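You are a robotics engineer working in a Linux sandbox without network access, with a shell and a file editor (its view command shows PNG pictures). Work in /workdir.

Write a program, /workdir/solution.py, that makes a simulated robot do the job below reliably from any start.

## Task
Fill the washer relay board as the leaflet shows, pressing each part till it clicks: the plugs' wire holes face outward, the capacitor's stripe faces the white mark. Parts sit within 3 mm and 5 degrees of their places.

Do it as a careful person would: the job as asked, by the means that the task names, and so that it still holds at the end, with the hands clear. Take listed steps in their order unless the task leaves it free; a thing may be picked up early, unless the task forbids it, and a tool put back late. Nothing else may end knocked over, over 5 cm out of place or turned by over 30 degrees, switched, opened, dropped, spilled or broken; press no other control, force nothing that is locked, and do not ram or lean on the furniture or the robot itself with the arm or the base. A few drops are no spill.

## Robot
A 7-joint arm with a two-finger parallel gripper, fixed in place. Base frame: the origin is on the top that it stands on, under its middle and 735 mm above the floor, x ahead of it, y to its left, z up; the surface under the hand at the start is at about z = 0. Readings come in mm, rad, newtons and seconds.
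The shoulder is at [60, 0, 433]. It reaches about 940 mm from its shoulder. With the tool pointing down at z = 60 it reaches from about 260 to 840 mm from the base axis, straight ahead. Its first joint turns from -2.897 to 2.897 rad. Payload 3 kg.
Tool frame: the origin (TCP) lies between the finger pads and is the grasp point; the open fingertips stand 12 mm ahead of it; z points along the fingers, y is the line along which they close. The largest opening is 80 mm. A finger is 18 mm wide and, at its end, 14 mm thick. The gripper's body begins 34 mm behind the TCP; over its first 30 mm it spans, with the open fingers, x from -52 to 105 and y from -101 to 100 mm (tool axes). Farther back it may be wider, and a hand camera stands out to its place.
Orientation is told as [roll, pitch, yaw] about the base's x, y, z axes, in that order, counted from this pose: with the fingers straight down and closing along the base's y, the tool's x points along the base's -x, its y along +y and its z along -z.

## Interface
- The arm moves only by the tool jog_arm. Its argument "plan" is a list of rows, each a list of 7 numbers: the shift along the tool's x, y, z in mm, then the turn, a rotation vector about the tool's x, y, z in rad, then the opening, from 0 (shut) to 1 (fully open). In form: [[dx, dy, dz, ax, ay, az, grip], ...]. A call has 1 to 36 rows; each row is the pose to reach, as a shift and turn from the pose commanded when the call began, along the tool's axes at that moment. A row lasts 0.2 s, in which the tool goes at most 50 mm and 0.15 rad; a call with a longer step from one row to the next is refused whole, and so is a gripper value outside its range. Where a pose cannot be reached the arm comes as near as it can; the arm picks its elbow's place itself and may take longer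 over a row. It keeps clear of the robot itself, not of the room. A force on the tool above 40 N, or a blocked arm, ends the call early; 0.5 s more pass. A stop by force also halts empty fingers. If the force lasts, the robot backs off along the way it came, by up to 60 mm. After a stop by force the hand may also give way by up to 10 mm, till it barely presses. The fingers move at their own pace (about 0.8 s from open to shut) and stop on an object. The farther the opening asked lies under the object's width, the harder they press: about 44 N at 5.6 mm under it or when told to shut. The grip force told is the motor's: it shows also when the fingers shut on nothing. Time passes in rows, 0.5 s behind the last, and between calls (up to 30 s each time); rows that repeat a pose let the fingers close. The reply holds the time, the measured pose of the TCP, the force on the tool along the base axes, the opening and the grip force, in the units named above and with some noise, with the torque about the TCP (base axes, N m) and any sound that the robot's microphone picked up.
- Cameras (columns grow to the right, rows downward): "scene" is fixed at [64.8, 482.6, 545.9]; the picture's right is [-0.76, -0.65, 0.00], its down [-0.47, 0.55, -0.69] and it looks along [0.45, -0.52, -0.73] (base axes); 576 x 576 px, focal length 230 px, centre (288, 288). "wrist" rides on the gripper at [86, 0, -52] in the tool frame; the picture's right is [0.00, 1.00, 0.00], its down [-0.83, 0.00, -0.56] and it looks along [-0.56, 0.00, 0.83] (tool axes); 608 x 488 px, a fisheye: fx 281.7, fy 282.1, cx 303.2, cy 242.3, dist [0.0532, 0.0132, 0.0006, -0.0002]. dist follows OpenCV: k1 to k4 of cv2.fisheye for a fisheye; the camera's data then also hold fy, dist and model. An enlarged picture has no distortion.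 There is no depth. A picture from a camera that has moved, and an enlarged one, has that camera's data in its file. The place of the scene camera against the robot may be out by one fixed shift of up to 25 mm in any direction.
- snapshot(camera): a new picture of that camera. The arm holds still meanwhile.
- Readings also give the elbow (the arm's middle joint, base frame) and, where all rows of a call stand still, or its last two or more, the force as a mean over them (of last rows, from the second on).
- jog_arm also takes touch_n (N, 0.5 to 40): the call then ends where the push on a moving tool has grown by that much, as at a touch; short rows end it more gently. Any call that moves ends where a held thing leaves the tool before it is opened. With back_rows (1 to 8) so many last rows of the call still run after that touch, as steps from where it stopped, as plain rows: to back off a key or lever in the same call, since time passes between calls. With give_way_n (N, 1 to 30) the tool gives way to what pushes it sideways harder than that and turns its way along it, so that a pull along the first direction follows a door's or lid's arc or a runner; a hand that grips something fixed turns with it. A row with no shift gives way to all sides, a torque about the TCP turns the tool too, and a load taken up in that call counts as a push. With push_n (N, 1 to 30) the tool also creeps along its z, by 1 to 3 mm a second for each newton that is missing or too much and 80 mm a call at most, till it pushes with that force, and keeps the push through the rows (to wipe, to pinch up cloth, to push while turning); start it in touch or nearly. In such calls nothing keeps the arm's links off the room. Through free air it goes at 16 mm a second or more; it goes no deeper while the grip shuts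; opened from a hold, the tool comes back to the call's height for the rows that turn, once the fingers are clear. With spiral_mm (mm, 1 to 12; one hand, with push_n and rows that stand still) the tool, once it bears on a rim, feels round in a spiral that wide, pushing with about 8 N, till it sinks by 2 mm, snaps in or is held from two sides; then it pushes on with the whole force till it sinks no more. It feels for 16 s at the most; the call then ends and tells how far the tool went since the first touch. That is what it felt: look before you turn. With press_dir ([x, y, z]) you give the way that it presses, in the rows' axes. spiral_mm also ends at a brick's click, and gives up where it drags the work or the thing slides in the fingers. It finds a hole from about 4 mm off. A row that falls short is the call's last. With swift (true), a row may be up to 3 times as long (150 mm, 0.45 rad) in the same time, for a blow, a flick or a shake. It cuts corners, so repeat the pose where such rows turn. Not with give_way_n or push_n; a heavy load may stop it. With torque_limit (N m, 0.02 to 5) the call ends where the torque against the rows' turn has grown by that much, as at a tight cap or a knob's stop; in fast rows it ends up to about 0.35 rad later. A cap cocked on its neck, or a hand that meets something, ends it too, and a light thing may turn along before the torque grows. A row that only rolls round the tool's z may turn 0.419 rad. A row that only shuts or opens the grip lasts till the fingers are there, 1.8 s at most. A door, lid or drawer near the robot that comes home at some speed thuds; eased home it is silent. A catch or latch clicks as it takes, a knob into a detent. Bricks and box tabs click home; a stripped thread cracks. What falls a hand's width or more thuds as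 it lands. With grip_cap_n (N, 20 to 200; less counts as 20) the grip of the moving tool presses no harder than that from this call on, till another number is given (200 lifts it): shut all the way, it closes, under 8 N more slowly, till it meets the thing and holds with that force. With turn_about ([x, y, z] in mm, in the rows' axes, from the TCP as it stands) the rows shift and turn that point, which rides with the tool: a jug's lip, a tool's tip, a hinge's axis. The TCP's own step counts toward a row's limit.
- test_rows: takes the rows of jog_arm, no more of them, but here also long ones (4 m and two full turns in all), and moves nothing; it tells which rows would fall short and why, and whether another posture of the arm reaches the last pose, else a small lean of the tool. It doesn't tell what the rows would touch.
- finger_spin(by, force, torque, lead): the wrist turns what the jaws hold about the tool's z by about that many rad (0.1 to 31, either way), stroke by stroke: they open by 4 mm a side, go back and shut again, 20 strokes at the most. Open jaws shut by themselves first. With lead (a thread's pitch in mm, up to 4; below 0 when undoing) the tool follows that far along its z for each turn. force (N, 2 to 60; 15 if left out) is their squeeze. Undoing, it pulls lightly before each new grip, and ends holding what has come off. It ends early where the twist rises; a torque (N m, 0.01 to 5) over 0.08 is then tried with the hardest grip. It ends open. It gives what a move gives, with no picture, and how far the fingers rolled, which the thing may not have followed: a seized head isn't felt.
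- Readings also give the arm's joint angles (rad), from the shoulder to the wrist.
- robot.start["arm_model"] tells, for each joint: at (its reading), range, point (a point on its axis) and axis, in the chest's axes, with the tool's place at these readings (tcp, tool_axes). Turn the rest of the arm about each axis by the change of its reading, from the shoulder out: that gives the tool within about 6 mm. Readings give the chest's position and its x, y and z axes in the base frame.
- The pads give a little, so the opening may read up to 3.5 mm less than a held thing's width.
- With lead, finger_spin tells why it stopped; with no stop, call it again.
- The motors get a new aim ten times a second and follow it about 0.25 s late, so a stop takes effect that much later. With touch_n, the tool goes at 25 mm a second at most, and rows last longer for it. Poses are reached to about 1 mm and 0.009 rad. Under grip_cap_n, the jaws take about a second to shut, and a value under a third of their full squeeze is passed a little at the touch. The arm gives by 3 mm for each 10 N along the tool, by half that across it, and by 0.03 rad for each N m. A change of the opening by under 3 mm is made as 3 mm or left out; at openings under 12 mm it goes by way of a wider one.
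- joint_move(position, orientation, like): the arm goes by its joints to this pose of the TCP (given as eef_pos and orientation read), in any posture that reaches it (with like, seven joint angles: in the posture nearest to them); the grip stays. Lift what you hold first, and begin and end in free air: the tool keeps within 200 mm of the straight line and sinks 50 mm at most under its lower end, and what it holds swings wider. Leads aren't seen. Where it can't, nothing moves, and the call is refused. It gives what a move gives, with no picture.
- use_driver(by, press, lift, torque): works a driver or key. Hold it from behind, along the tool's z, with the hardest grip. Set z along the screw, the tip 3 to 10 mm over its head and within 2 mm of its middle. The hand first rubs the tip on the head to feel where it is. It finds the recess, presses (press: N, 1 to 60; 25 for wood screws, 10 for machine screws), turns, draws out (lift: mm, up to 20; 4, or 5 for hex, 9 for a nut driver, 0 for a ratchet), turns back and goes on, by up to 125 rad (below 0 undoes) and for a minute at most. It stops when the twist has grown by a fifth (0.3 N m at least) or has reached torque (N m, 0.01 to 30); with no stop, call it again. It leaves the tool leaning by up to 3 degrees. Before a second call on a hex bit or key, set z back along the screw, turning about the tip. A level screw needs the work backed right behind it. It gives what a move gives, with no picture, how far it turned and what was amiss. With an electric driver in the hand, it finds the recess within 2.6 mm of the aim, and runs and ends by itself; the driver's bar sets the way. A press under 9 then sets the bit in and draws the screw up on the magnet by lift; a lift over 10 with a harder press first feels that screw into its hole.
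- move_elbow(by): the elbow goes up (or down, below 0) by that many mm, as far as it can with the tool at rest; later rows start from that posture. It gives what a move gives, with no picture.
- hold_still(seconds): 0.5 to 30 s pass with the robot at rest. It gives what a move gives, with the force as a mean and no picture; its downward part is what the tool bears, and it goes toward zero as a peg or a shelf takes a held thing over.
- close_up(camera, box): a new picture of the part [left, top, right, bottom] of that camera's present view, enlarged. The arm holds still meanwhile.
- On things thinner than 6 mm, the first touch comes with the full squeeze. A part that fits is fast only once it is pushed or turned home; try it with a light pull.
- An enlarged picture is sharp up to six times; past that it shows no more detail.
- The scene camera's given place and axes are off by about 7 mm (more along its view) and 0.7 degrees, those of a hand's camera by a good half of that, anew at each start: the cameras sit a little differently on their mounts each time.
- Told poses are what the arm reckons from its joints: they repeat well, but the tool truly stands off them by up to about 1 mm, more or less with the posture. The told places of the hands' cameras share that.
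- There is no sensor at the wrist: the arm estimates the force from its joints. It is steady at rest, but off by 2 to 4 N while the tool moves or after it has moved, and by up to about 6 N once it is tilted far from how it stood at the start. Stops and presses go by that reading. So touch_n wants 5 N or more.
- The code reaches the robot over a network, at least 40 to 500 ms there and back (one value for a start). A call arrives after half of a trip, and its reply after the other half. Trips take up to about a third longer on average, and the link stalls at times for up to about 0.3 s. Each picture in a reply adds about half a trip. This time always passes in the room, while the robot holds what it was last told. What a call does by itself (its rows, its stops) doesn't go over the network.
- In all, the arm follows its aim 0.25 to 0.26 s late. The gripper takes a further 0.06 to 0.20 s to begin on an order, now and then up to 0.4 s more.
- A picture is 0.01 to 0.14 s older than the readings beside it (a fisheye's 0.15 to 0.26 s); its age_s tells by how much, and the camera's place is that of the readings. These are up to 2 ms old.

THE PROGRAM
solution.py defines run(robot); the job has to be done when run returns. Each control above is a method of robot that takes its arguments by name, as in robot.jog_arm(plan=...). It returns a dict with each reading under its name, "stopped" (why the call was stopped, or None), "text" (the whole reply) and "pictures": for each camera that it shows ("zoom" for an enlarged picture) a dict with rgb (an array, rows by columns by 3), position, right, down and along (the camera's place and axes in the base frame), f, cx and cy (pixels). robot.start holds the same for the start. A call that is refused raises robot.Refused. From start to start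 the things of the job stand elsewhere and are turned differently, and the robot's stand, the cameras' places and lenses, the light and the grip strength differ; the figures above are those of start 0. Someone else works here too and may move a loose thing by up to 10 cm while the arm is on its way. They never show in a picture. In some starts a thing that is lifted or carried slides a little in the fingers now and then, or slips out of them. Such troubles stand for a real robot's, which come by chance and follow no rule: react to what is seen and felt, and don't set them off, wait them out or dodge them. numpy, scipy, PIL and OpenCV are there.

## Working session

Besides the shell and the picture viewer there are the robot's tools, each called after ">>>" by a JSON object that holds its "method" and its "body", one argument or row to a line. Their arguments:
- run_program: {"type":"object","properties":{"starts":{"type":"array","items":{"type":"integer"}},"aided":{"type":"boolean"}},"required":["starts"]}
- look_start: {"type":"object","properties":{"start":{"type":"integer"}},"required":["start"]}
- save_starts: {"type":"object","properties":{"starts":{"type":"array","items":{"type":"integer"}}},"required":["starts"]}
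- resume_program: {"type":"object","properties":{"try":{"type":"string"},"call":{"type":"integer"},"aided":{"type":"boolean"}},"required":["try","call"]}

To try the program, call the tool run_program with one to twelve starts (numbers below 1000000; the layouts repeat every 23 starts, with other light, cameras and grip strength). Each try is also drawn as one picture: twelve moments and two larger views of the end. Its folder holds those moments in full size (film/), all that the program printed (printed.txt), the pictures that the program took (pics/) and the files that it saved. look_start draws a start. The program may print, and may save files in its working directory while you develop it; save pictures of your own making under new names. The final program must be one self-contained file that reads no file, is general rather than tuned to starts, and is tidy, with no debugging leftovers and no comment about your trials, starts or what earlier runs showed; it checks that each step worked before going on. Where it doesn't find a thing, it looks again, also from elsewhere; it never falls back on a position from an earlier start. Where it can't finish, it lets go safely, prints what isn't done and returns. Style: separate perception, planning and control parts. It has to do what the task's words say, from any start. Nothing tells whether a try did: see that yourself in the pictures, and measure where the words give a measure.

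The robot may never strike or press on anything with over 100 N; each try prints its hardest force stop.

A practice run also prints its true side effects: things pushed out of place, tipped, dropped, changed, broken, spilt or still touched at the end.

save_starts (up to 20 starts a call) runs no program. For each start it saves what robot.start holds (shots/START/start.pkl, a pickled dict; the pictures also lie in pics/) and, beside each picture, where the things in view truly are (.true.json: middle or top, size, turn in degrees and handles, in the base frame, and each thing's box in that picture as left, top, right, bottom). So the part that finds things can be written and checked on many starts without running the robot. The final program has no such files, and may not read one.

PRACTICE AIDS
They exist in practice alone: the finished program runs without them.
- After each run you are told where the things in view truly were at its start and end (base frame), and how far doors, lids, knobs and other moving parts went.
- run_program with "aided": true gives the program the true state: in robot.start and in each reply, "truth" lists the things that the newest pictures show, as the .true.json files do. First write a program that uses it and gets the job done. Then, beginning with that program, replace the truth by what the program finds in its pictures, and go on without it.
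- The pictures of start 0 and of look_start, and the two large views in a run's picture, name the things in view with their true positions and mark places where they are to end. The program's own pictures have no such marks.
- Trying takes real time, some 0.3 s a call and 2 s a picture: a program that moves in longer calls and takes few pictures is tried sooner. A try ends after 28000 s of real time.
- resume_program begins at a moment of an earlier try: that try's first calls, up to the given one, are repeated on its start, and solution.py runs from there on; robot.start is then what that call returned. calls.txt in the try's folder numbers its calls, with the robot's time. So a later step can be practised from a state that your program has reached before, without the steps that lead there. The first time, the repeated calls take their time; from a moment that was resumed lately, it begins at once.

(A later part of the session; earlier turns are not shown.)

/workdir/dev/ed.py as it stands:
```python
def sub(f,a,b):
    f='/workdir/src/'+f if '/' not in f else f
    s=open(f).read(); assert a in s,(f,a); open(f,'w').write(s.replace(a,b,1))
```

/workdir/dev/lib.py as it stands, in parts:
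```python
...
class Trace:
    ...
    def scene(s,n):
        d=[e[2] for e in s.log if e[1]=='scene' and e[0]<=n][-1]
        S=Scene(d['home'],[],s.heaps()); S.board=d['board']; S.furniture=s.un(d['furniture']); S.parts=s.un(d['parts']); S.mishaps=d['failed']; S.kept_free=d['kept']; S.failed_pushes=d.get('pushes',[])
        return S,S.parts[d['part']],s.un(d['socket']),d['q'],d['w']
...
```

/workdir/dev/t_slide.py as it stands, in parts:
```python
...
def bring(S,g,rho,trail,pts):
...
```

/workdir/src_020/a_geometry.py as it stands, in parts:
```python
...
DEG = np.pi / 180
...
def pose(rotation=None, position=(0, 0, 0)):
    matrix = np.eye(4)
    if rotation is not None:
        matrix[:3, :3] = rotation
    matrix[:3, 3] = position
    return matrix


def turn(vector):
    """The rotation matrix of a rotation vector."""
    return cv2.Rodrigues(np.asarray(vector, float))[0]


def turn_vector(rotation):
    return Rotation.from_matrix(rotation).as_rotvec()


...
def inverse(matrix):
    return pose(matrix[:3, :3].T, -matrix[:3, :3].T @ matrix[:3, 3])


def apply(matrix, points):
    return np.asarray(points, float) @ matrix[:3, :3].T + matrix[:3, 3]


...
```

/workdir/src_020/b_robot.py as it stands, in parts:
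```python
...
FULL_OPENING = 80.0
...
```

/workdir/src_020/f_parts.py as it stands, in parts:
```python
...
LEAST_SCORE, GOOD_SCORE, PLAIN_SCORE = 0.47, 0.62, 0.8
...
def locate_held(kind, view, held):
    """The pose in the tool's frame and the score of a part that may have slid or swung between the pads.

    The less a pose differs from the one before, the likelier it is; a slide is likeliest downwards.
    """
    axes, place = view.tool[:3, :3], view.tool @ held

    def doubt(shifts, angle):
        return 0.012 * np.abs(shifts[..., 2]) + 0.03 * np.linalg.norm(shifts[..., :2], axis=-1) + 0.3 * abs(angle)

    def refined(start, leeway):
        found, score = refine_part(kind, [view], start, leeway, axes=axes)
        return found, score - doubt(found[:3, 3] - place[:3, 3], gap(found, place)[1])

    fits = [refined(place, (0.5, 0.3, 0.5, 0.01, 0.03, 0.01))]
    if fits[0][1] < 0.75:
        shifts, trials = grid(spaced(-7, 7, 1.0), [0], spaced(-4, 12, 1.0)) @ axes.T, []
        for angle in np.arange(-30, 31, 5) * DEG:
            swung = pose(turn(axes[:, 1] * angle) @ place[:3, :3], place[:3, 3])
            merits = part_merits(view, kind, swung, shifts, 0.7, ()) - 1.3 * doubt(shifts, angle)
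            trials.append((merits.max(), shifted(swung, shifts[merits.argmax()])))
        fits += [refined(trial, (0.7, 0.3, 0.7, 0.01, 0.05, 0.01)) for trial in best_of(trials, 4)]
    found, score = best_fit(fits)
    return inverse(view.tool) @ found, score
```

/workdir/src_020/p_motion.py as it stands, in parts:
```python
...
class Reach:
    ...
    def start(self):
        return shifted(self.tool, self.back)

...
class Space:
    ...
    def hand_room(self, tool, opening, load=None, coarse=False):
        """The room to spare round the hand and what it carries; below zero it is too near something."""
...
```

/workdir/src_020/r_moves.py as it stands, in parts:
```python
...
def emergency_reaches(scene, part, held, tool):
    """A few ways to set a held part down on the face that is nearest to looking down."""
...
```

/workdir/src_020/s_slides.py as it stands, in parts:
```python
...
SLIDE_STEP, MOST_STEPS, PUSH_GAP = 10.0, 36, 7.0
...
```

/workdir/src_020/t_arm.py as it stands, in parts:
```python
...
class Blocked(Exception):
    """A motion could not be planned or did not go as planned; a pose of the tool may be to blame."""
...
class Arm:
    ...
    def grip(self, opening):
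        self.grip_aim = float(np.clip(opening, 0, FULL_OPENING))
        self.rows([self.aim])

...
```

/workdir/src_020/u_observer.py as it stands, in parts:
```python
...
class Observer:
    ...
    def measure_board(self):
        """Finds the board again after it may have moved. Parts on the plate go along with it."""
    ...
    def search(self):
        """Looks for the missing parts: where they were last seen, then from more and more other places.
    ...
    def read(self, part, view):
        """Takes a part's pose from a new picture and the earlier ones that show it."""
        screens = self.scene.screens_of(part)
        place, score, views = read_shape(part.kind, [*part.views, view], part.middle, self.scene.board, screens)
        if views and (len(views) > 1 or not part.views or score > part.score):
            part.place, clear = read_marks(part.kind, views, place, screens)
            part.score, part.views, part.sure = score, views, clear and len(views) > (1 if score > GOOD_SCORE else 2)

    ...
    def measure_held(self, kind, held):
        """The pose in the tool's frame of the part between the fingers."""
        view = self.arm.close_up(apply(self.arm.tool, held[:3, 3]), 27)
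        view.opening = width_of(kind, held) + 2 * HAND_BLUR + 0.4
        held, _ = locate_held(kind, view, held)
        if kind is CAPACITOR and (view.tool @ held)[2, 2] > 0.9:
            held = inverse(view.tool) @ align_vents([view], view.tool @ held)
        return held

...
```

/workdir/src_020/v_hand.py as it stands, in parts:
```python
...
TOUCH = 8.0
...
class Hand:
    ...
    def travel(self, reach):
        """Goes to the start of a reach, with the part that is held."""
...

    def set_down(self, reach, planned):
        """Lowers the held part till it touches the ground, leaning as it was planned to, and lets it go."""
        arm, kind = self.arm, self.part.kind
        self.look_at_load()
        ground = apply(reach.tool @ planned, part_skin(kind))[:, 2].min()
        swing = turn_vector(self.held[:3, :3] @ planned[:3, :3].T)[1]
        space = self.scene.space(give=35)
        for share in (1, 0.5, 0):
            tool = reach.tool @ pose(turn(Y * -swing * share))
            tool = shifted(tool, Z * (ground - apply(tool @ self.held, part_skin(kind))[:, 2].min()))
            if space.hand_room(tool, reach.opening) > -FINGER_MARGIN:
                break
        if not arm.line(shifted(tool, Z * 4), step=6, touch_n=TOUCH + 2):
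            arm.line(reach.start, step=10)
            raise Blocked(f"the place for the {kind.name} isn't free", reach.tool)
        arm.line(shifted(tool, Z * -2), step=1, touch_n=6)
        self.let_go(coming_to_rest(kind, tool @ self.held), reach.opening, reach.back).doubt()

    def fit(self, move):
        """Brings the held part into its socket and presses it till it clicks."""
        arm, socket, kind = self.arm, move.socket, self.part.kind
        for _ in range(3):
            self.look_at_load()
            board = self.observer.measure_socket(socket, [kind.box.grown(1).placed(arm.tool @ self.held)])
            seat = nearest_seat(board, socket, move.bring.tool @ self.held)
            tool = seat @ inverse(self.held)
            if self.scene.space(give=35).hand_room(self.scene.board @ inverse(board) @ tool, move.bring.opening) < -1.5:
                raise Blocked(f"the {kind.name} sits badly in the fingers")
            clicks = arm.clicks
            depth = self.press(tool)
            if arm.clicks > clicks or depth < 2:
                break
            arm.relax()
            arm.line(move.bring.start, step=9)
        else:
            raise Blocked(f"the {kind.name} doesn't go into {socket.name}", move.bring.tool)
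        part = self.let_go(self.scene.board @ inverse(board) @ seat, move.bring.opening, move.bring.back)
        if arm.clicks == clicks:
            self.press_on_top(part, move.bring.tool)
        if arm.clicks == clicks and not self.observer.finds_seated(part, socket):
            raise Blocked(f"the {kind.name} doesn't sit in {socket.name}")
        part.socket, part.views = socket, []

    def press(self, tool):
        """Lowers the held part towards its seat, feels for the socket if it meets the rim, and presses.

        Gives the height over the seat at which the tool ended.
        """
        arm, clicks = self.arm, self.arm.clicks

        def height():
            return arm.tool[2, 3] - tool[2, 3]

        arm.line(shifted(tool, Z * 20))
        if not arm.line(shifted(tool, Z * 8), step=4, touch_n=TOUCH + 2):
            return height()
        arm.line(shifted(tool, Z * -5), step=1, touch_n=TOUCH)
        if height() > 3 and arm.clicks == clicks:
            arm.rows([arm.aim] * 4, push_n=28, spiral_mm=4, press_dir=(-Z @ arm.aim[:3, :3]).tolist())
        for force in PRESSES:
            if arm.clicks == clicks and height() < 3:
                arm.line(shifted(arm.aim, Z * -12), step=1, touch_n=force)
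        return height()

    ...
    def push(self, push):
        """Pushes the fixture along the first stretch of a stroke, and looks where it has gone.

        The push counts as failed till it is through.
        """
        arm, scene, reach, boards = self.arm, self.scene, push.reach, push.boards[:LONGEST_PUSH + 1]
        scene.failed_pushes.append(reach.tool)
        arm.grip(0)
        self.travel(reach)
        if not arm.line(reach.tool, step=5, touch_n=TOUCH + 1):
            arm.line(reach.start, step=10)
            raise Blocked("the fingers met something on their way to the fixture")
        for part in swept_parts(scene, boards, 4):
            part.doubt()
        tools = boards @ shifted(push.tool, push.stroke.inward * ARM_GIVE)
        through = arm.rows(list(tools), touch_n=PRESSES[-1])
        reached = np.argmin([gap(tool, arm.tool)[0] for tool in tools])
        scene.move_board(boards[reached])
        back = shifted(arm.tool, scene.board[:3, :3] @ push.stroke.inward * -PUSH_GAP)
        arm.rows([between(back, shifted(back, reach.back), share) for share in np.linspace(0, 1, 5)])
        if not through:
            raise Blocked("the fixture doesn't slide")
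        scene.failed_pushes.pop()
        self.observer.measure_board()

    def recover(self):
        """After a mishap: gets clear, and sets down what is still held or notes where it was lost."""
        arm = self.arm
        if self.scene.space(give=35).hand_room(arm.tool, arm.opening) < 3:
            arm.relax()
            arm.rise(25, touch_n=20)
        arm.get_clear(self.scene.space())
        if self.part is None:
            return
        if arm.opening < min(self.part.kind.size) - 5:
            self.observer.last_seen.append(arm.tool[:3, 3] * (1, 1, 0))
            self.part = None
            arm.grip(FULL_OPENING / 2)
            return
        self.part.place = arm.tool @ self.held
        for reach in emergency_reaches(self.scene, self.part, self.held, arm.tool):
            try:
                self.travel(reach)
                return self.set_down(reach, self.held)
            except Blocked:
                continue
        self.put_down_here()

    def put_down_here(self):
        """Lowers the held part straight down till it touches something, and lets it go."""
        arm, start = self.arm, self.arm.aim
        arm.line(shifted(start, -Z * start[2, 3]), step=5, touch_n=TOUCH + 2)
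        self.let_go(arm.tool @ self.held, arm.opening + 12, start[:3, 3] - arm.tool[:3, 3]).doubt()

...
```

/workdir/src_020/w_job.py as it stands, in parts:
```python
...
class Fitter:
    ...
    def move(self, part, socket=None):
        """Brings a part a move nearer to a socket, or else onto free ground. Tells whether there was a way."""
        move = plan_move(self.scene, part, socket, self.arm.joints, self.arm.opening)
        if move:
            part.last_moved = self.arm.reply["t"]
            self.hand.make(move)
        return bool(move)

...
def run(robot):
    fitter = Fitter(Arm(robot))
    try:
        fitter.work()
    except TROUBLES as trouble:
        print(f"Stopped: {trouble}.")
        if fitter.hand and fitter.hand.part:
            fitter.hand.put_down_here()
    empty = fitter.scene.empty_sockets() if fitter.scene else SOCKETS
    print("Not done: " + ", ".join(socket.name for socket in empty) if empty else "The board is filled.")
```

```bash
cd /workdir && cat > /tmp/e.py <<'EOF'
exec(open('dev/ed.py').read())
sub('src/f_parts.py','''    """The pose in the tool's frame and the score of a part that may have slid or swung between the pads.

    The less a pose differs from the one before, the likelier it is; a slide is likeliest downwards.
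    """''','''    """The pose in the tool's frame and the score of a part that may have slid or swung between the pads.

    The less a pose differs from the one before, the likelier it is; a slide is likeliest downwards, a swing is rare.
    """''')
sub('src/f_parts.py',"axis=-1) + 0.3 * abs(angle)","axis=-1) + abs(angle)")
sub('src/f_parts.py',"(0.5, 0.3, 0.5, 0.01, 0.03, 0.01)","(0.5, 0.3, 0.5, 0.005, 0.01, 0.005)")
sub('src/f_parts.py',"(0.7, 0.3, 0.7, 0.01, 0.05, 0.01)","(0.7, 0.3, 0.7, 0.005, 0.02, 0.005)")
sub('src/u_observer.py','''        held, _ = locate_held(kind, view, held)
''','''        found, score = locate_held(kind, view, held)
        held = found if score > LEAST_SCORE else held
''')
sub('src/v_hand.py','''    def set_down(self, reach, planned):''','''    def swing_since(self, planned):
        """How far the held part is swung between the pads from a planned pose."""
        return turn_vector(self.held[:3, :3] @ planned[:3, :3].T)[1]

    def set_down(self, reach, planned):''')
sub('src/v_hand.py','''        swing = turn_vector(self.held[:3, :3] @ planned[:3, :3].T)[1]
        space = self.scene.space(give=35)
        for share in (1, 0.5, 0):
            tool = reach.tool @ pose(turn(Y * -swing * share))
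''','''        space = self.scene.space(give=35)
        for share in (1, 0.5, 0):
            tool = reach.tool @ pose(turn(Y * -self.swing_since(planned) * share))
''')
sub('src/v_hand.py','''            tool = seat @ inverse(self.held)
            if self.scene.space(give=35).hand_room(self.scene.board @ inverse(board) @ tool, move.bring.opening) < -1.5:
                raise Blocked(f"the {kind.name} sits badly in the fingers")
            clicks = arm.clicks
            depth = self.press(tool)
''','''            clicks = arm.clicks
            depth = self.press(self.seating(move, board, seat))
''')
sub('src/v_hand.py','''    def press(self, tool):''','''    def seating(self, move, board, seat):
        """The tool's pose that seats the held part. Where room is short, the socket has to right a small swing."""
        space, swing = self.scene.space(give=35), np.clip(self.swing_since(move.held), -6 * DEG, 6 * DEG)
        for share in (0, 0.5, 1):
            tool = seat @ inverse(pose(turn(Y * -swing * share) @ self.held[:3, :3], self.held[:3, 3]))
            if space.hand_room(self.scene.board @ inverse(board) @ tool, move.bring.opening) > -1.5:
                return tool
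        raise Blocked(f"the {self.part.kind.name} sits badly in the fingers")

    def press(self, tool):''')
sub('src/v_hand.py','''        The push counts as failed till it is through.
''','''        The push counts as failed till the fixture is seen to have followed.
''')
sub('src/v_hand.py','''        scene.failed_pushes.pop()
        self.observer.measure_board()
''','''        self.observer.measure_board()
        gone = (apply(inverse(boards[0]) @ scene.board, push.stroke.contact) - push.stroke.contact) @ push.stroke.inward
        if gone > SLIDE_STEP * (len(boards) - 1) / 4:
            scene.failed_pushes.pop()
''')
sub('src/v_hand.py','''        if self.part is None:
            return
        if arm.opening < min(self.part.kind.size) - 5:
            self.observer.last_seen.append(arm.tool[:3, 3] * (1, 1, 0))
            self.part = None
            arm.grip(FULL_OPENING / 2)
            return
        self.part.place = arm.tool @ self.held
        for reach in emergency_reaches(self.scene, self.part, self.held, arm.tool):
            try:
                self.travel(reach)
                return self.set_down(reach, self.held)
            except Blocked:
                continue
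        self.put_down_here()
''','''        if not self.still_holds():
            return
        self.part.place = arm.tool @ self.held
        for reach in emergency_reaches(self.scene, self.part, self.held, arm.tool):
            try:
                self.travel(reach)
                return self.set_down(reach, self.held)
            except Blocked:
                if not self.still_holds():
                    return
        self.put_down_here()

    def still_holds(self):
        """Whether a part is between the fingers. If it has dropped out of them, the place is noted for the search."""
        arm = self.arm
        if self.part and arm.opening < min(self.part.kind.size) - 5:
            self.observer.last_seen.append(arm.tool[:3, 3] * (1, 1, 0))
            self.part = None
            arm.grip(FULL_OPENING / 2)
        return self.part is not None
''')
sub('src/v_hand.py',"-Z * start[2, 3]), step=5, touch_n=TOUCH + 2)","-Z * start[2, 3]), step=2, touch_n=TOUCH + 2)")
sub('src/w_job.py',"if fitter.hand and fitter.hand.part:","if fitter.hand and fitter.hand.still_holds():")
EOF
python3 /tmp/e.py && ./build.sh dev && diff -r src src_020 | grep -c '^[<>]' && grep -n -B3 -A12 "40 N" runs/020_start217/log.txt | cut -c1-220
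```

```text
3086 solution.py
61
182-630     jog_arm {'touch_n': 8.0} [229.7, -286.9, 46.6] F [-1.1, -1.2, 0.2] w 14.0 row 8: the force on the tool changed by as much as was asked  
183-631     jog_arm {'push_n': 28} [228.2, -286.7, 39.3] F [-5.5, -1.3, 10.5] w 14.0 in row 4: it sank and bears again, or is held from two sides snap [-1.4, -0.1, -7.0]
184-631 press -2.9 off (-0.7 0.0)
185:632     jog_arm {} [228.2, -286.8, 39.6] F [-3.0, -1.1, -1.0] w 14.0 sed its limit at 40 N (the readings are from after the stop)  
186-634 plan_move == J3 blue plug SET tilt 46>-31 open 37 to (41 -416 18) [6s]
187-641 relocate blue plug 0.83 d(-0.0 0.9 0.0) 0.1 
188-652 locate_held blue plug 0.84 d(-0.2 0.1 -0.1)(0.0 -3.3 0.0) | true blue term d(0.4 0.7 0.1) tilt 13 yaw 123.0 
189-654     jog_arm {'touch_n': 6} [41.0, -415.6, 19.7] F [-2.5, -0.9, 1.4] w 22.6 row 6: the force on the tool changed by as much as was asked  
190-663 read_shape blue plug v[663]/663 0.90 (46.8 -411.3 9.5) tilt 0 yaw 123.6 
191-667 read_shape blue plug v[663, 667]/667 0.90 (46.6 -411.3 9.5) tilt 0 yaw 123.6 
192-667 inspect blue plug SURE 2/2 0.90 (46.6 -411.3 9.5) tilt 0 yaw 123.6
193-667 plan_move == J3 blue plug FIT tilt 0>0 open 37 to (188 -284 42) 
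194-671 relocate blue plug 0.90 d(-0.3 -0.2 0.0) 0.3 
195-679 locate_held blue plug 0.71 d(0.1 0.1 0.1)(0.0 0.3 0.0) | true blue term d(0.8 0.5 -0.5) tilt 0 yaw -90.0 
196-680 fit_board 0.71 (-0.3 0.4 -0.1)(-0.1 -0.2 0.0) 
197-683     jog_arm {'touch_n': 8.0} [188.3, -283.4, 45.9] F [-2.4, -0.2, 1.6] w 22.6 row 6: the force on the tool changed by as much as was asked  
```

>>> {"method": "run_program", "body": {
  "starts": [230,235,237,243,244,245,246,247,248,249,250,251]
}}

```text
start 230: the program ran to its end; ended at 2220 s after 1145 calls; force stops 0; side effects: none; picture: runs/021_start230/film.png
truly, at the start (base frame, mm): small transformer middle [62.0, 306.0, 22.0], turned -45.0 degrees; can capacitor middle [393.0, 18.0, 18.0], turned 61.0 degrees; heat sink middle [98.0, 272.0, 17.0], turned -152.0 degrees; heater relay middle [457.0, -131.0, 16.0], turned -10.0 degrees; cube relay middle [153.0, 306.0, 8.0], turned 158.0 degrees; cube relay middle [-10.0, 332.0, 11.0], turned -154.0 degrees; cube relay middle [398.0, -125.0, 17.0], turned 77.0 degrees; round buzzer middle [101.0, 350.0, 8.0], turned -19.0 degrees; fuse carrier middle [380.0, -100.0, 18.0], turned 45.0 degrees; red terminal plug middle [451.0, -208.0, 7.0], turned -64.0 degrees; white terminal plug middle [-29.0, 298.0, 7.0], turned -137.0 degrees; blue terminal plug middle [398.0, -52.0, 16.0], turned -136.0 degrees; relay board leaflet middle [655.0, 54.0, 133.0], turned -33.0 degrees; washer relay board middle [244.0, 81.0, 22.0], turned -45.0 degrees; relay fixture plate middle [244.0, 81.0, 13.0], turned -45.0 degrees
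truly, at the end (base frame, mm): small transformer middle [229.0, 144.0, 35.0], turned -50.0 degrees; can capacitor middle [261.0, 108.0, 37.0], turned -51.0 degrees; heat sink middle [289.0, 74.0, 35.0], turned -50.0 degrees; heater relay middle [321.0, 36.0, 33.0], turned 129.0 degrees; cube relay middle [201.0, 118.0, 33.0], turned 130.0 degrees; cube relay middle [230.0, 83.0, 33.0], turned -50.0 degrees; cube relay middle [259.0, 49.0, 33.0], turned 130.0 degrees; round buzzer middle [289.0, 12.0, 30.0], turned -129.0 degrees; fuse carrier middle [168.0, 96.0, 31.0], turned -51.0 degrees; red terminal plug middle [197.0, 60.0, 32.0], turned -51.0 degrees; white terminal plug middle [225.0, 26.0, 32.0], turned -50.0 degrees; blue terminal plug middle [256.0, -12.0, 32.0], turned -51.0 degrees; washer relay board middle [245.0, 68.0, 22.0], turned -50.0 degrees; relay fixture plate middle [245.0, 69.0, 13.0], turned -50.0 degrees; relay board leaflet middle [655.0, 54.0, 133.0], turned -33.0 degrees
The board is filled.

start 235: the program ran to its end; ended at 1551 s after 1018 calls; force stops 0; side effects: none; picture: runs/021_start235/film.png
truly, at the start (base frame, mm): small transformer middle [213.0, 174.0, 22.0], turned 176.0 degrees; can capacitor middle [249.0, -300.0, 18.0], turned -13.0 degrees; heat sink middle [198.0, 110.0, 22.0], turned 0.0 degrees; heater relay middle [170.0, -400.0, 16.0], turned -131.0 degrees; cube relay middle [298.0, 137.0, 17.0], turned 129.0 degrees; cube relay middle [254.0, 138.0, 17.0], turned 107.0 degrees; cube relay middle [280.0, -374.0, 17.0], turned -2.0 degrees; fuse carrier middle [222.0, -367.0, 15.0], turned -25.0 degrees; red terminal plug middle [263.0, -446.0, 16.0], turned 88.0 degrees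; white terminal plug middle [191.0, 238.0, 7.0], turned 101.0 degrees; blue terminal plug middle [268.0, -243.0, 16.0], turned 170.0 degrees; yellow towel middle [259.0, -587.0, 24.0], its own corners [[277.0, -503.0, 3.0], [333.0, -593.0, 5.0], [291.0, -737.0, 13.0], [282.0, -522.0, 40.0]], 24% lying open
truly, at the end (base frame, mm): small transformer middle [266.0, -47.0, 35.0], turned -90.0 degrees; can capacitor middle [268.0, -95.0, 37.0], turned -90.0 degrees; heat sink middle [268.0, -139.0, 35.0], turned 90.0 degrees; heater relay middle [268.0, -188.0, 33.0], turned -90.0 degrees; cube relay middle [228.0, -139.0, 33.0], turned -90.0 degrees; cube relay middle [228.0, -94.0, 33.0], turned -90.0 degrees; cube relay middle [228.0, -49.0, 33.0], turned -90.0 degrees; round buzzer middle [228.0, -187.0, 30.0], turned -166.0 degrees; fuse carrier middle [188.0, -45.0, 31.0], turned -90.0 degrees; red terminal plug middle [188.0, -91.0, 32.0], turned -90.0 degrees; white terminal plug middle [188.0, -135.0, 32.0], turned -90.0 degrees; blue terminal plug middle [188.0, -184.0, 32.0], turned -90.0 degrees; washer relay board middle [230.0, -115.0, 22.0], turned -90.0 degrees; relay fixture plate middle [230.0, -115.0, 13.0], turned -90.0 degrees; relay board leaflet middle [493.0, -479.0, 133.0], turned -97.0 degrees
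The board is filled.

start 237: the program ran to its end; ended at 1356 s after 864 calls; force stops 0; side effects: none; picture: runs/021_start237/film.png
truly, at the start (base frame, mm): small transformer middle [260.0, 173.0, 22.0], turned -90.0 degrees; can capacitor middle [278.0, -284.0, 18.0], turned 16.0 degrees; heat sink middle [198.0, 110.0, 22.0], turned 0.0 degrees; heater relay middle [260.0, -405.0, 20.0], turned 0.0 degrees; cube relay middle [324.0, 118.0, 12.0], turned -46.0 degrees; cube relay middle [260.0, 110.0, 20.0], turned 90.0 degrees; cube relay middle [210.0, -371.0, 17.0], turned 175.0 degrees; round buzzer middle [300.0, 167.0, 17.0], turned 90.0 degrees; fuse carrier middle [304.0, -396.0, 15.0], turned -122.0 degrees; red terminal plug middle [221.0, -436.0, 16.0], turned -122.0 degrees; white terminal plug middle [193.0, 214.0, 16.0], turned -34.0 degrees; blue terminal plug middle [167.0, -294.0, 16.0], turned 134.0 degrees; relay board leaflet middle [503.0, -399.0, 133.0], turned -86.0 degrees; washer relay board middle [230.0, -115.0, 22.0], turned -90.0 degrees; relay fixture plate middle [230.0, -115.0, 13.0], turned -90.0 degrees; yellow towel middle [259.0, -587.0, 24.0], its own corners [[277.0, -503.0, 3.0], [333.0, -593.0, 5.0], [291.0, -737.0, 13.0], [282.0, -522.0, 40.0]], 24% lying open
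truly, at the end (base frame, mm): small transformer middle [266.0, -47.0, 35.0], turned -90.0 degrees; can capacitor middle [268.0, -95.0, 37.0], turned -89.0 degrees; heat sink middle [268.0, -139.0, 35.0], turned 90.0 degrees; heater relay middle [268.0, -188.0, 33.0], turned 90.0 degrees; cube relay middle [228.0, -139.0, 33.0], turned -90.0 degrees; cube relay middle [228.0, -49.0, 33.0], turned 90.0 degrees; cube relay middle [228.0, -94.0, 33.0], turned -90.0 degrees; round buzzer middle [228.0, -187.0, 30.0], turned 38.0 degrees; fuse carrier middle [188.0, -45.0, 31.0], turned -90.0 degrees; red terminal plug middle [188.0, -91.0, 32.0], turned -90.0 degrees; white terminal plug middle [188.0, -135.0, 32.0], turned -90.0 degrees; blue terminal plug middle [188.0, -184.0, 32.0], turned -90.0 degrees; washer relay board middle [230.0, -115.0, 22.0], turned -90.0 degrees; relay fixture plate middle [230.0, -115.0, 13.0], turned -90.0 degrees; relay board leaflet middle [503.0, -399.0, 133.0], turned -86.0 degrees
The board is filled.

start 243: the program ran to its end; ended at 1456 s after 833 calls; force stops 0; side effects: none; picture: runs/021_start243/film.png
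truly, at the start (base frame, mm): small transformer middle [226.0, 264.0, 22.0], turned -176.0 degrees; can capacitor middle [261.0, -153.0, 18.0], turned -76.0 degrees; heat sink middle [198.0, 210.0, 22.0], turned 0.0 degrees; heater relay middle [33.0, -400.0, 7.0], turned -151.0 degrees; cube relay middle [260.0, 145.0, 20.0], turned 90.0 degrees; cube relay middle [260.0, 210.0, 20.0], turned 90.0 degrees; cube relay middle [303.0, -316.0, 17.0], turned 65.0 degrees; round buzzer middle [356.0, 195.0, 8.0], turned 162.0 degrees; fuse carrier middle [262.0, -234.0, 15.0], turned -135.0 degrees; red terminal plug middle [221.0, -331.0, 16.0], turned 88.0 degrees; blue terminal plug middle [261.0, -187.0, 16.0], turned -143.0 degrees; relay board leaflet middle [490.0, -310.0, 133.0], turned -104.0 degrees; washer relay board middle [230.0, -15.0, 22.0], turned -90.0 degrees; relay fixture plate middle [230.0, -15.0, 13.0], turned -90.0 degrees; yellow towel middle [259.0, -487.0, 24.0], its own corners [[277.0, -403.0, 3.0], [333.0, -493.0, 5.0], [291.0, -637.0, 13.0], [282.0, -422.0, 40.0]], 24% lying open
truly, at the end (base frame, mm): small transformer middle [266.0, 53.0, 35.0], turned 90.0 degrees; can capacitor middle [268.0, 5.0, 37.0], turned -90.0 degrees; heat sink middle [268.0, -39.0, 35.0], turned -90.0 degrees; heater relay middle [268.0, -88.0, 33.0], turned 90.0 degrees; cube relay middle [228.0, 51.0, 33.0], turned 90.0 degrees; cube relay middle [228.0, 6.0, 33.0], turned 90.0 degrees; cube relay middle [228.0, -39.0, 33.0], turned -90.0 degrees; round buzzer middle [228.0, -87.0, 30.0], turned 127.0 degrees; fuse carrier middle [188.0, 55.0, 31.0], turned -90.0 degrees; red terminal plug middle [188.0, 9.0, 32.0], turned -90.0 degrees; white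 terminal plug middle [188.0, -35.0, 32.0], turned -90.0 degrees; blue terminal plug middle [188.0, -84.0, 32.0], turned -90.0 degrees; washer relay board middle [230.0, -15.0, 22.0], turned -90.0 degrees; relay fixture plate middle [230.0, -15.0, 13.0], turned -90.0 degrees; relay board leaflet middle [490.0, -310.0, 133.0], turned -104.0 degrees
The board is filled.

start 244: the program ran to its end; ended at 1520 s after 952 calls; force stops 0; side effects: none; picture: runs/021_start244/film.png
truly, at the start (base frame, mm): small transformer middle [264.0, 146.0, 22.0], turned 71.0 degrees; can capacitor middle [285.0, -244.0, 18.0], turned 109.0 degrees; heat sink middle [198.0, 110.0, 22.0], turned 0.0 degrees; heater relay middle [237.0, -422.0, 16.0], turned -115.0 degrees; cube relay middle [301.0, 97.0, 17.0], turned -157.0 degrees; cube relay middle [213.0, 234.0, 11.0], turned 64.0 degrees; cube relay middle [282.0, -338.0, 17.0], turned 174.0 degrees; round buzzer middle [198.0, 45.0, 17.0], turned 90.0 degrees; fuse carrier middle [246.0, -347.0, 15.0], turned 51.0 degrees; red terminal plug middle [222.0, -462.0, 7.0], turned -176.0 degrees; white terminal plug middle [257.0, 239.0, 7.0], turned 112.0 degrees; blue terminal plug middle [151.0, -265.0, 16.0], turned 60.0 degrees; washer relay board middle [230.0, -115.0, 22.0], turned -90.0 degrees; relay fixture plate middle [230.0, -115.0, 13.0], turned -90.0 degrees; relay board leaflet middle [522.0, -466.0, 133.0], turned -81.0 degrees
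truly, at the end (base frame, mm): small transformer middle [266.0, -47.0, 35.0], turned 90.0 degrees; can capacitor middle [268.0, -95.0, 37.0], turned -90.0 degrees; heat sink middle [268.0, -139.0, 35.0], turned 90.0 degrees; heater relay middle [268.0, -188.0, 33.0], turned -90.0 degrees; cube relay middle [228.0, -94.0, 33.0], turned 90.0 degrees; cube relay middle [228.0, -49.0, 33.0], turned -90.0 degrees; cube relay middle [228.0, -139.0, 33.0], turned -90.0 degrees; round buzzer middle [228.0, -187.0, 30.0], turned -5.0 degrees; fuse carrier middle [188.0, -45.0, 31.0], turned -90.0 degrees; red terminal plug middle [188.0, -91.0, 32.0], turned -89.0 degrees; white terminal plug middle [188.0, -135.0, 32.0], turned -90.0 degrees; blue terminal plug middle [188.0, -184.0, 32.0], turned -90.0 degrees; washer relay board middle [230.0, -115.0, 22.0], turned -90.0 degrees; relay fixture plate middle [230.0, -115.0, 13.0], turned -90.0 degrees
The board is filled.

start 245: the program ran to its end; ended at 2158 s after 1172 calls; force stops 0; side effects: none; picture: runs/021_start245/film.png
truly, at the start (base frame, mm): small transformer middle [260.0, 73.0, 22.0], turned -90.0 degrees; can capacitor middle [309.0, -439.0, 18.0], turned -102.0 degrees; heat sink middle [181.0, 127.0, 15.0], turned 157.0 degrees; heater relay middle [250.0, -536.0, 16.0], turned 27.0 degrees; cube relay middle [260.0, -55.0, 20.0], turned 90.0 degrees; cube relay middle [222.0, 119.0, 17.0], turned -10.0 degrees; cube relay middle [251.0, -465.0, 17.0], turned 10.0 degrees; round buzzer middle [323.0, 68.0, 8.0], turned 92.0 degrees; fuse carrier middle [169.0, -448.0, 15.0], turned -103.0 degrees; red terminal plug middle [225.0, -497.0, 16.0], turned -38.0 degrees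; white terminal plug middle [262.0, 17.0, 16.0], turned 120.0 degrees; blue terminal plug middle [268.0, -353.0, 16.0], turned -30.0 degrees; washer relay board middle [230.0, -215.0, 22.0], turned -90.0 degrees; relay fixture plate middle [230.0, -215.0, 13.0], turned -90.0 degrees
truly, at the end (base frame, mm): small transformer middle [266.0, -147.0, 35.0], turned -90.0 degrees; can capacitor middle [268.0, -195.0, 37.0], turned -90.0 degrees; heat sink middle [268.0, -239.0, 35.0], turned 90.0 degrees; heater relay middle [268.0, -288.0, 33.0], turned 90.0 degrees; cube relay middle [228.0, -149.0, 33.0], turned 90.0 degrees; cube relay middle [228.0, -194.0, 33.0], turned -90.0 degrees; cube relay middle [228.0, -239.0, 33.0], turned 90.0 degrees; round buzzer middle [228.0, -287.0, 30.0], turned 21.0 degrees; fuse carrier middle [188.0, -145.0, 31.0], turned 90.0 degrees; red terminal plug middle [188.0, -191.0, 32.0], turned -90.0 degrees; white terminal plug middle [188.0, -235.0, 32.0], turned -90.0 degrees; blue terminal plug middle [188.0, -284.0, 32.0], turned -90.0 degrees; washer relay board middle [230.0, -215.0, 22.0], turned -90.0 degrees; relay fixture plate middle [230.0, -215.0, 13.0], turned -90.0 degrees; relay board leaflet middle [542.0, -500.0, 133.0], turned -79.0 degrees
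The board is filled.

start 246: the program ran to its end; ended at 1404 s after 925 calls; force stops 0; side effects: none; picture: runs/021_start246/film.png
truly, at the start (base frame, mm): small transformer middle [260.0, 73.0, 22.0], turned -90.0 degrees; can capacitor middle [308.0, -543.0, 18.0], turned 31.0 degrees; heat sink middle [198.0, 10.0, 22.0], turned 0.0 degrees; heater relay middle [211.0, -543.0, 16.0], turned -62.0 degrees; cube relay middle [260.0, -55.0, 20.0], turned 90.0 degrees; cube relay middle [204.0, 112.0, 17.0], turned 90.0 degrees; cube relay middle [273.0, -428.0, 17.0], turned 95.0 degrees; round buzzer middle [198.0, -55.0, 17.0], turned 90.0 degrees; fuse carrier middle [267.0, -487.0, 15.0], turned -6.0 degrees; red terminal plug middle [266.0, -521.0, 16.0], turned -22.0 degrees; white terminal plug middle [198.0, 70.0, 19.0], turned -90.0 degrees; blue terminal plug middle [324.0, -494.0, 11.0], turned -167.0 degrees; relay board leaflet middle [470.0, -514.0, 133.0], turned -86.0 degrees; yellow towel middle [259.0, -687.0, 24.0], its own corners [[277.0, -603.0, 3.0], [333.0, -693.0, 5.0], [291.0, -837.0, 13.0], [282.0, -622.0, 40.0]], 24% lying open; washer relay board middle [230.0, -215.0, 22.0], turned -90.0 degrees; relay fixture plate middle [230.0, -215.0, 13.0], turned -90.0 degrees
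truly, at the end (base frame, mm): small transformer middle [266.0, -147.0, 35.0], turned -90.0 degrees; can capacitor middle [268.0, -195.0, 37.0], turned -90.0 degrees; heat sink middle [268.0, -239.0, 35.0], turned 90.0 degrees; heater relay middle [268.0, -288.0, 33.0], turned 90.0 degrees; cube relay middle [228.0, -149.0, 33.0], turned 90.0 degrees; cube relay middle [228.0, -239.0, 33.0], turned -90.0 degrees; cube relay middle [228.0, -194.0, 33.0], turned 90.0 degrees; round buzzer middle [228.0, -287.0, 30.0], turned 120.0 degrees; fuse carrier middle [188.0, -145.0, 31.0], turned 90.0 degrees; red terminal plug middle [188.0, -191.0, 32.0], turned -90.0 degrees; white terminal plug middle [188.0, -235.0, 32.0], turned -90.0 degrees; blue terminal plug middle [188.0, -284.0, 32.0], turned -90.0 degrees; washer relay board middle [230.0, -215.0, 22.0], turned -90.0 degrees; relay fixture plate middle [230.0, -215.0, 13.0], turned -90.0 degrees; relay board leaflet middle [470.0, -514.0, 133.0], turned -86.0 degrees
The board is filled.

start 247: the program ran to its end; ended at 2094 s after 1116 calls; force stops 0; side effects: none; picture: runs/021_start247/film.png
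truly, at the start (base frame, mm): small transformer middle [244.0, 154.0, 22.0], turned 49.0 degrees; can capacitor middle [166.0, -307.0, 18.0], turned -74.0 degrees; heat sink middle [194.0, 210.0, 17.0], turned -109.0 degrees; heater relay middle [176.0, -437.0, 16.0], turned 16.0 degrees; cube relay middle [260.0, 45.0, 20.0], turned 90.0 degrees; cube relay middle [260.0, 110.0, 20.0], turned 90.0 degrees; cube relay middle [244.0, -352.0, 17.0], turned 74.0 degrees; round buzzer middle [330.0, 134.0, 8.0], turned -99.0 degrees; fuse carrier middle [197.0, -355.0, 15.0], turned -145.0 degrees; red terminal plug middle [214.0, -435.0, 16.0], turned 74.0 degrees; blue terminal plug middle [260.0, -247.0, 16.0], turned 68.0 degrees; washer relay board middle [230.0, -115.0, 22.0], turned -90.0 degrees; relay fixture plate middle [230.0, -115.0, 13.0], turned -90.0 degrees; relay board leaflet middle [500.0, -414.0, 133.0], turned -94.0 degrees
truly, at the end (base frame, mm): small transformer middle [271.0, -46.0, 35.0], turned 91.0 degrees; can capacitor middle [273.0, -94.0, 37.0], turned -89.0 degrees; heat sink middle [274.0, -138.0, 35.0], turned 91.0 degrees; heater relay middle [275.0, -187.0, 33.0], turned -89.0 degrees; cube relay middle [233.0, -48.0, 33.0], turned 91.0 degrees; cube relay middle [233.0, -93.0, 33.0], turned 91.0 degrees; cube relay middle [234.0, -138.0, 33.0], turned -89.0 degrees; round buzzer middle [235.0, -186.0, 30.0], turned -124.0 degrees; fuse carrier middle [193.0, -45.0, 31.0], turned -89.0 degrees; red terminal plug middle [193.0, -91.0, 32.0], turned -89.0 degrees; white terminal plug middle [194.0, -135.0, 32.0], turned -89.0 degrees; blue terminal plug middle [195.0, -184.0, 32.0], turned -89.0 degrees; washer relay board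 middle [236.0, -114.0, 22.0], turned -89.0 degrees; relay fixture plate middle [235.0, -114.0, 13.0], turned -89.0 degrees; relay board leaflet middle [500.0, -414.0, 133.0], turned -94.0 degrees
The board is filled.

start 248: the program ran to its end; ended at 1233 s after 803 calls; force stops 0; side effects: none; picture: runs/021_start248/film.png
truly, at the start (base frame, mm): small transformer middle [239.0, 712.0, 22.0], turned -169.0 degrees; can capacitor middle [283.0, 242.0, 18.0], turned -69.0 degrees; heat sink middle [198.0, 610.0, 22.0], turned 0.0 degrees; heater relay middle [260.0, 95.0, 20.0], turned 0.0 degrees; cube relay middle [294.0, 179.0, 17.0], turned -1.0 degrees; fuse carrier middle [171.0, 114.0, 15.0], turned 90.0 degrees; red terminal plug middle [223.0, 52.0, 16.0], turned -57.0 degrees; blue terminal plug middle [158.0, 248.0, 16.0], turned -142.0 degrees; relay board leaflet middle [505.0, 49.0, 133.0], turned -107.0 degrees; yellow towel middle [259.0, -87.0, 24.0], its own corners [[277.0, -3.0, 3.0], [333.0, -93.0, 5.0], [291.0, -237.0, 13.0], [282.0, -22.0, 40.0]], 24% lying open
truly, at the end (base frame, mm): small transformer middle [266.0, 453.0, 35.0], turned 90.0 degrees; can capacitor middle [268.0, 405.0, 37.0], turned -90.0 degrees; heat sink middle [268.0, 361.0, 35.0], turned -90.0 degrees; heater relay middle [268.0, 312.0, 33.0], turned 90.0 degrees; cube relay middle [228.0, 451.0, 33.0], turned 90.0 degrees; cube relay middle [228.0, 406.0, 33.0], turned 90.0 degrees; cube relay middle [228.0, 361.0, 33.0], turned -90.0 degrees; round buzzer middle [228.0, 313.0, 30.0], turned -66.0 degrees; fuse carrier middle [188.0, 455.0, 31.0], turned 89.0 degrees; red terminal plug middle [188.0, 409.0, 32.0],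 turned -90.0 degrees; white terminal plug middle [188.0, 365.0, 32.0], turned -90.0 degrees; blue terminal plug middle [188.0, 316.0, 32.0], turned -90.0 degrees; washer relay board middle [230.0, 385.0, 22.0], turned -90.0 degrees; relay fixture plate middle [230.0, 385.0, 13.0], turned -90.0 degrees
The board is filled.

start 249: the program ran to its end; ended at 1283 s after 800 calls; force stops 0; side effects: none; picture: runs/021_start249/film.png
truly, at the start (base frame, mm): small transformer middle [238.0, 229.0, 19.0], turned -52.0 degrees; can capacitor middle [325.0, -445.0, 9.0], turned 7.0 degrees; heat sink middle [259.0, 174.0, 17.0], turned 65.0 degrees; heater relay middle [197.0, -471.0, 11.0], turned 10.0 degrees; cube relay middle [334.0, 130.0, 11.0], turned -111.0 degrees; cube relay middle [260.0, 110.0, 20.0], turned 90.0 degrees; cube relay middle [294.0, -399.0, 17.0], turned -44.0 degrees; round buzzer middle [293.0, 91.0, 17.0], turned -64.0 degrees; fuse carrier middle [192.0, -358.0, 15.0], turned 113.0 degrees; red terminal plug middle [154.0, -470.0, 7.0], turned 138.0 degrees; white terminal plug middle [193.0, 247.0, 9.0], turned 118.0 degrees; blue terminal plug middle [237.0, -298.0, 16.0], turned 117.0 degrees; yellow towel middle [259.0, -587.0, 24.0], its own corners [[277.0, -503.0, 3.0], [333.0, -593.0, 5.0], [291.0, -737.0, 13.0], [282.0, -522.0, 40.0]], 24% lying open
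truly, at the end (base frame, mm): small transformer middle [266.0, -47.0, 35.0], turned -90.0 degrees; can capacitor middle [268.0, -95.0, 37.0], turned -91.0 degrees; heat sink middle [268.0, -139.0, 35.0], turned 90.0 degrees; heater relay middle [268.0, -188.0, 33.0], turned 90.0 degrees; cube relay middle [228.0, -49.0, 33.0], turned -90.0 degrees; cube relay middle [228.0, -94.0, 33.0], turned 90.0 degrees; cube relay middle [228.0, -139.0, 33.0], turned -90.0 degrees; round buzzer middle [228.0, -187.0, 30.0], turned -98.0 degrees; fuse carrier middle [188.0, -45.0, 31.0], turned -90.0 degrees; red terminal plug middle [188.0, -91.0, 32.0], turned -90.0 degrees; white terminal plug middle [188.0, -135.0, 32.0], turned -90.0 degrees; blue terminal plug middle [188.0, -184.0, 32.0], turned -90.0 degrees; washer relay board middle [230.0, -115.0, 22.0], turned -90.0 degrees; relay fixture plate middle [230.0, -115.0, 13.0], turned -90.0 degrees; relay board leaflet middle [561.0, -400.0, 133.0], turned -84.0 degrees
The board is filled.

start 250: the program ran to its end; ended at 1455 s after 881 calls; force stops 0; side effects: none; picture: runs/021_start250/film.png
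truly, at the start (base frame, mm): small transformer middle [195.0, 431.0, 19.0], turned -98.0 degrees; can capacitor middle [273.0, -81.0, 18.0], turned -176.0 degrees; heat sink middle [250.0, 382.0, 17.0], turned -63.0 degrees; heater relay middle [169.0, -238.0, 16.0], turned 73.0 degrees; cube relay middle [308.0, 360.0, 17.0], turned -93.0 degrees; cube relay middle [260.0, 310.0, 20.0], turned 90.0 degrees; cube relay middle [292.0, -227.0, 17.0], turned 151.0 degrees; round buzzer middle [198.0, 245.0, 17.0], turned 90.0 degrees; fuse carrier middle [205.0, -125.0, 15.0], turned -100.0 degrees; red terminal plug middle [261.0, -281.0, 7.0], turned -62.0 degrees; white terminal plug middle [198.0, 370.0, 19.0], turned -90.0 degrees; blue terminal plug middle [167.0, -77.0, 16.0], turned -178.0 degrees; relay board leaflet middle [524.0, -183.0, 133.0], turned -98.0 degrees; yellow towel middle [259.0, -387.0, 24.0], its own corners [[277.0, -303.0, 3.0], [333.0, -393.0, 5.0], [291.0, -537.0, 13.0], [282.0, -322.0, 39.0]], 24% lying open; insulating tape middle [350.0, -640.0, 235.0], turned 0.0 degrees; washer relay board middle [230.0, 85.0, 22.0], turned -90.0 degrees
truly, at the end (base frame, mm): small transformer middle [273.0, 153.0, 35.0], turned -88.0 degrees; can capacitor middle [276.0, 105.0, 37.0], turned -88.0 degrees; heat sink middle [277.0, 61.0, 35.0], turned 92.0 degrees; heater relay middle [279.0, 12.0, 33.0], turned 92.0 degrees; cube relay middle [237.0, 60.0, 33.0], turned -88.0 degrees; cube relay middle [235.0, 150.0, 33.0], turned 92.0 degrees; cube relay middle [236.0, 105.0, 33.0], turned -88.0 degrees; round buzzer middle [239.0, 12.0, 30.0], turned 87.0 degrees; fuse carrier middle [195.0, 153.0, 31.0], turned 92.0 degrees; red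 terminal plug middle [196.0, 107.0, 32.0], turned -88.0 degrees; white terminal plug middle [197.0, 63.0, 32.0], turned -88.0 degrees; blue terminal plug middle [199.0, 14.0, 32.0], turned -88.0 degrees; washer relay board middle [239.0, 84.0, 22.0], turned -88.0 degrees; relay fixture plate middle [238.0, 85.0, 13.0], turned -88.0 degrees; relay board leaflet middle [524.0, -183.0, 133.0], turned -98.0 degrees
The board is filled.

start 251: the program ran to its end; ended at 3308 s after 1430 calls; force stops 0; side effects: none; picture: runs/021_start251/film.png
truly, at the start (base frame, mm): small transformer middle [-9.0, 377.0, 22.0], turned -45.0 degrees; can capacitor middle [331.0, 81.0, 18.0], turned 159.0 degrees; heat sink middle [-76.0, 370.0, 17.0], turned -49.0 degrees; heater relay middle [409.0, -80.0, 16.0], turned 19.0 degrees; cube relay middle [21.0, 402.0, 17.0], turned 137.0 degrees; cube relay middle [35.0, 332.0, 20.0], turned 135.0 degrees; cube relay middle [418.0, -25.0, 17.0], turned 171.0 degrees; round buzzer middle [76.0, 354.0, 17.0], turned -16.0 degrees; fuse carrier middle [363.0, 49.0, 15.0], turned -36.0 degrees; red terminal plug middle [403.0, -177.0, 7.0], turned -60.0 degrees; white terminal plug middle [-157.0, 319.0, 7.0], turned -22.0 degrees; blue terminal plug middle [253.0, 45.0, 16.0], turned 124.0 degrees; yellow towel middle [527.0, -161.0, 24.0], its own corners [[481.0, -89.0, 3.0], [584.0, -113.0, 5.0], [656.0, -245.0, 13.0], [498.0, -99.0, 40.0]], 24% lying open; insulating tape middle [771.0, -276.0, 235.0], turned 45.0 degrees; relay board leaflet middle [588.0, 81.0, 133.0], turned -38.0 degrees; insulating tape middle [827.0, -333.0, 235.0], turned 45.0 degrees
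truly, at the end (base frame, mm): small transformer middle [149.0, 228.0, 35.0], turned -47.0 degrees; can capacitor middle [183.0, 194.0, 37.0], turned -46.0 degrees; heat sink middle [213.0, 162.0, 35.0], turned 134.0 degrees; heater relay middle [247.0, 127.0, 33.0], turned -46.0 degrees; cube relay middle [184.0, 135.0, 33.0], turned 133.0 degrees; cube relay middle [122.0, 200.0, 33.0], turned 134.0 degrees; cube relay middle [153.0, 167.0, 33.0], turned -46.0 degrees; round buzzer middle [217.0, 100.0, 30.0], turned 58.0 degrees; red terminal plug middle [403.0, -177.0, 7.0], turned -60.0 degrees; white terminal plug middle [-157.0, 319.0, 7.0], turned -22.0 degrees; blue terminal plug middle [247.0, 46.0, 16.0], turned 123.0 degrees; washer relay board middle [169.0, 154.0, 22.0], turned -47.0 degrees; relay fixture plate middle [169.0, 154.0, 13.0], turned -46.0 degrees
Not done: J3, J2, J1
```

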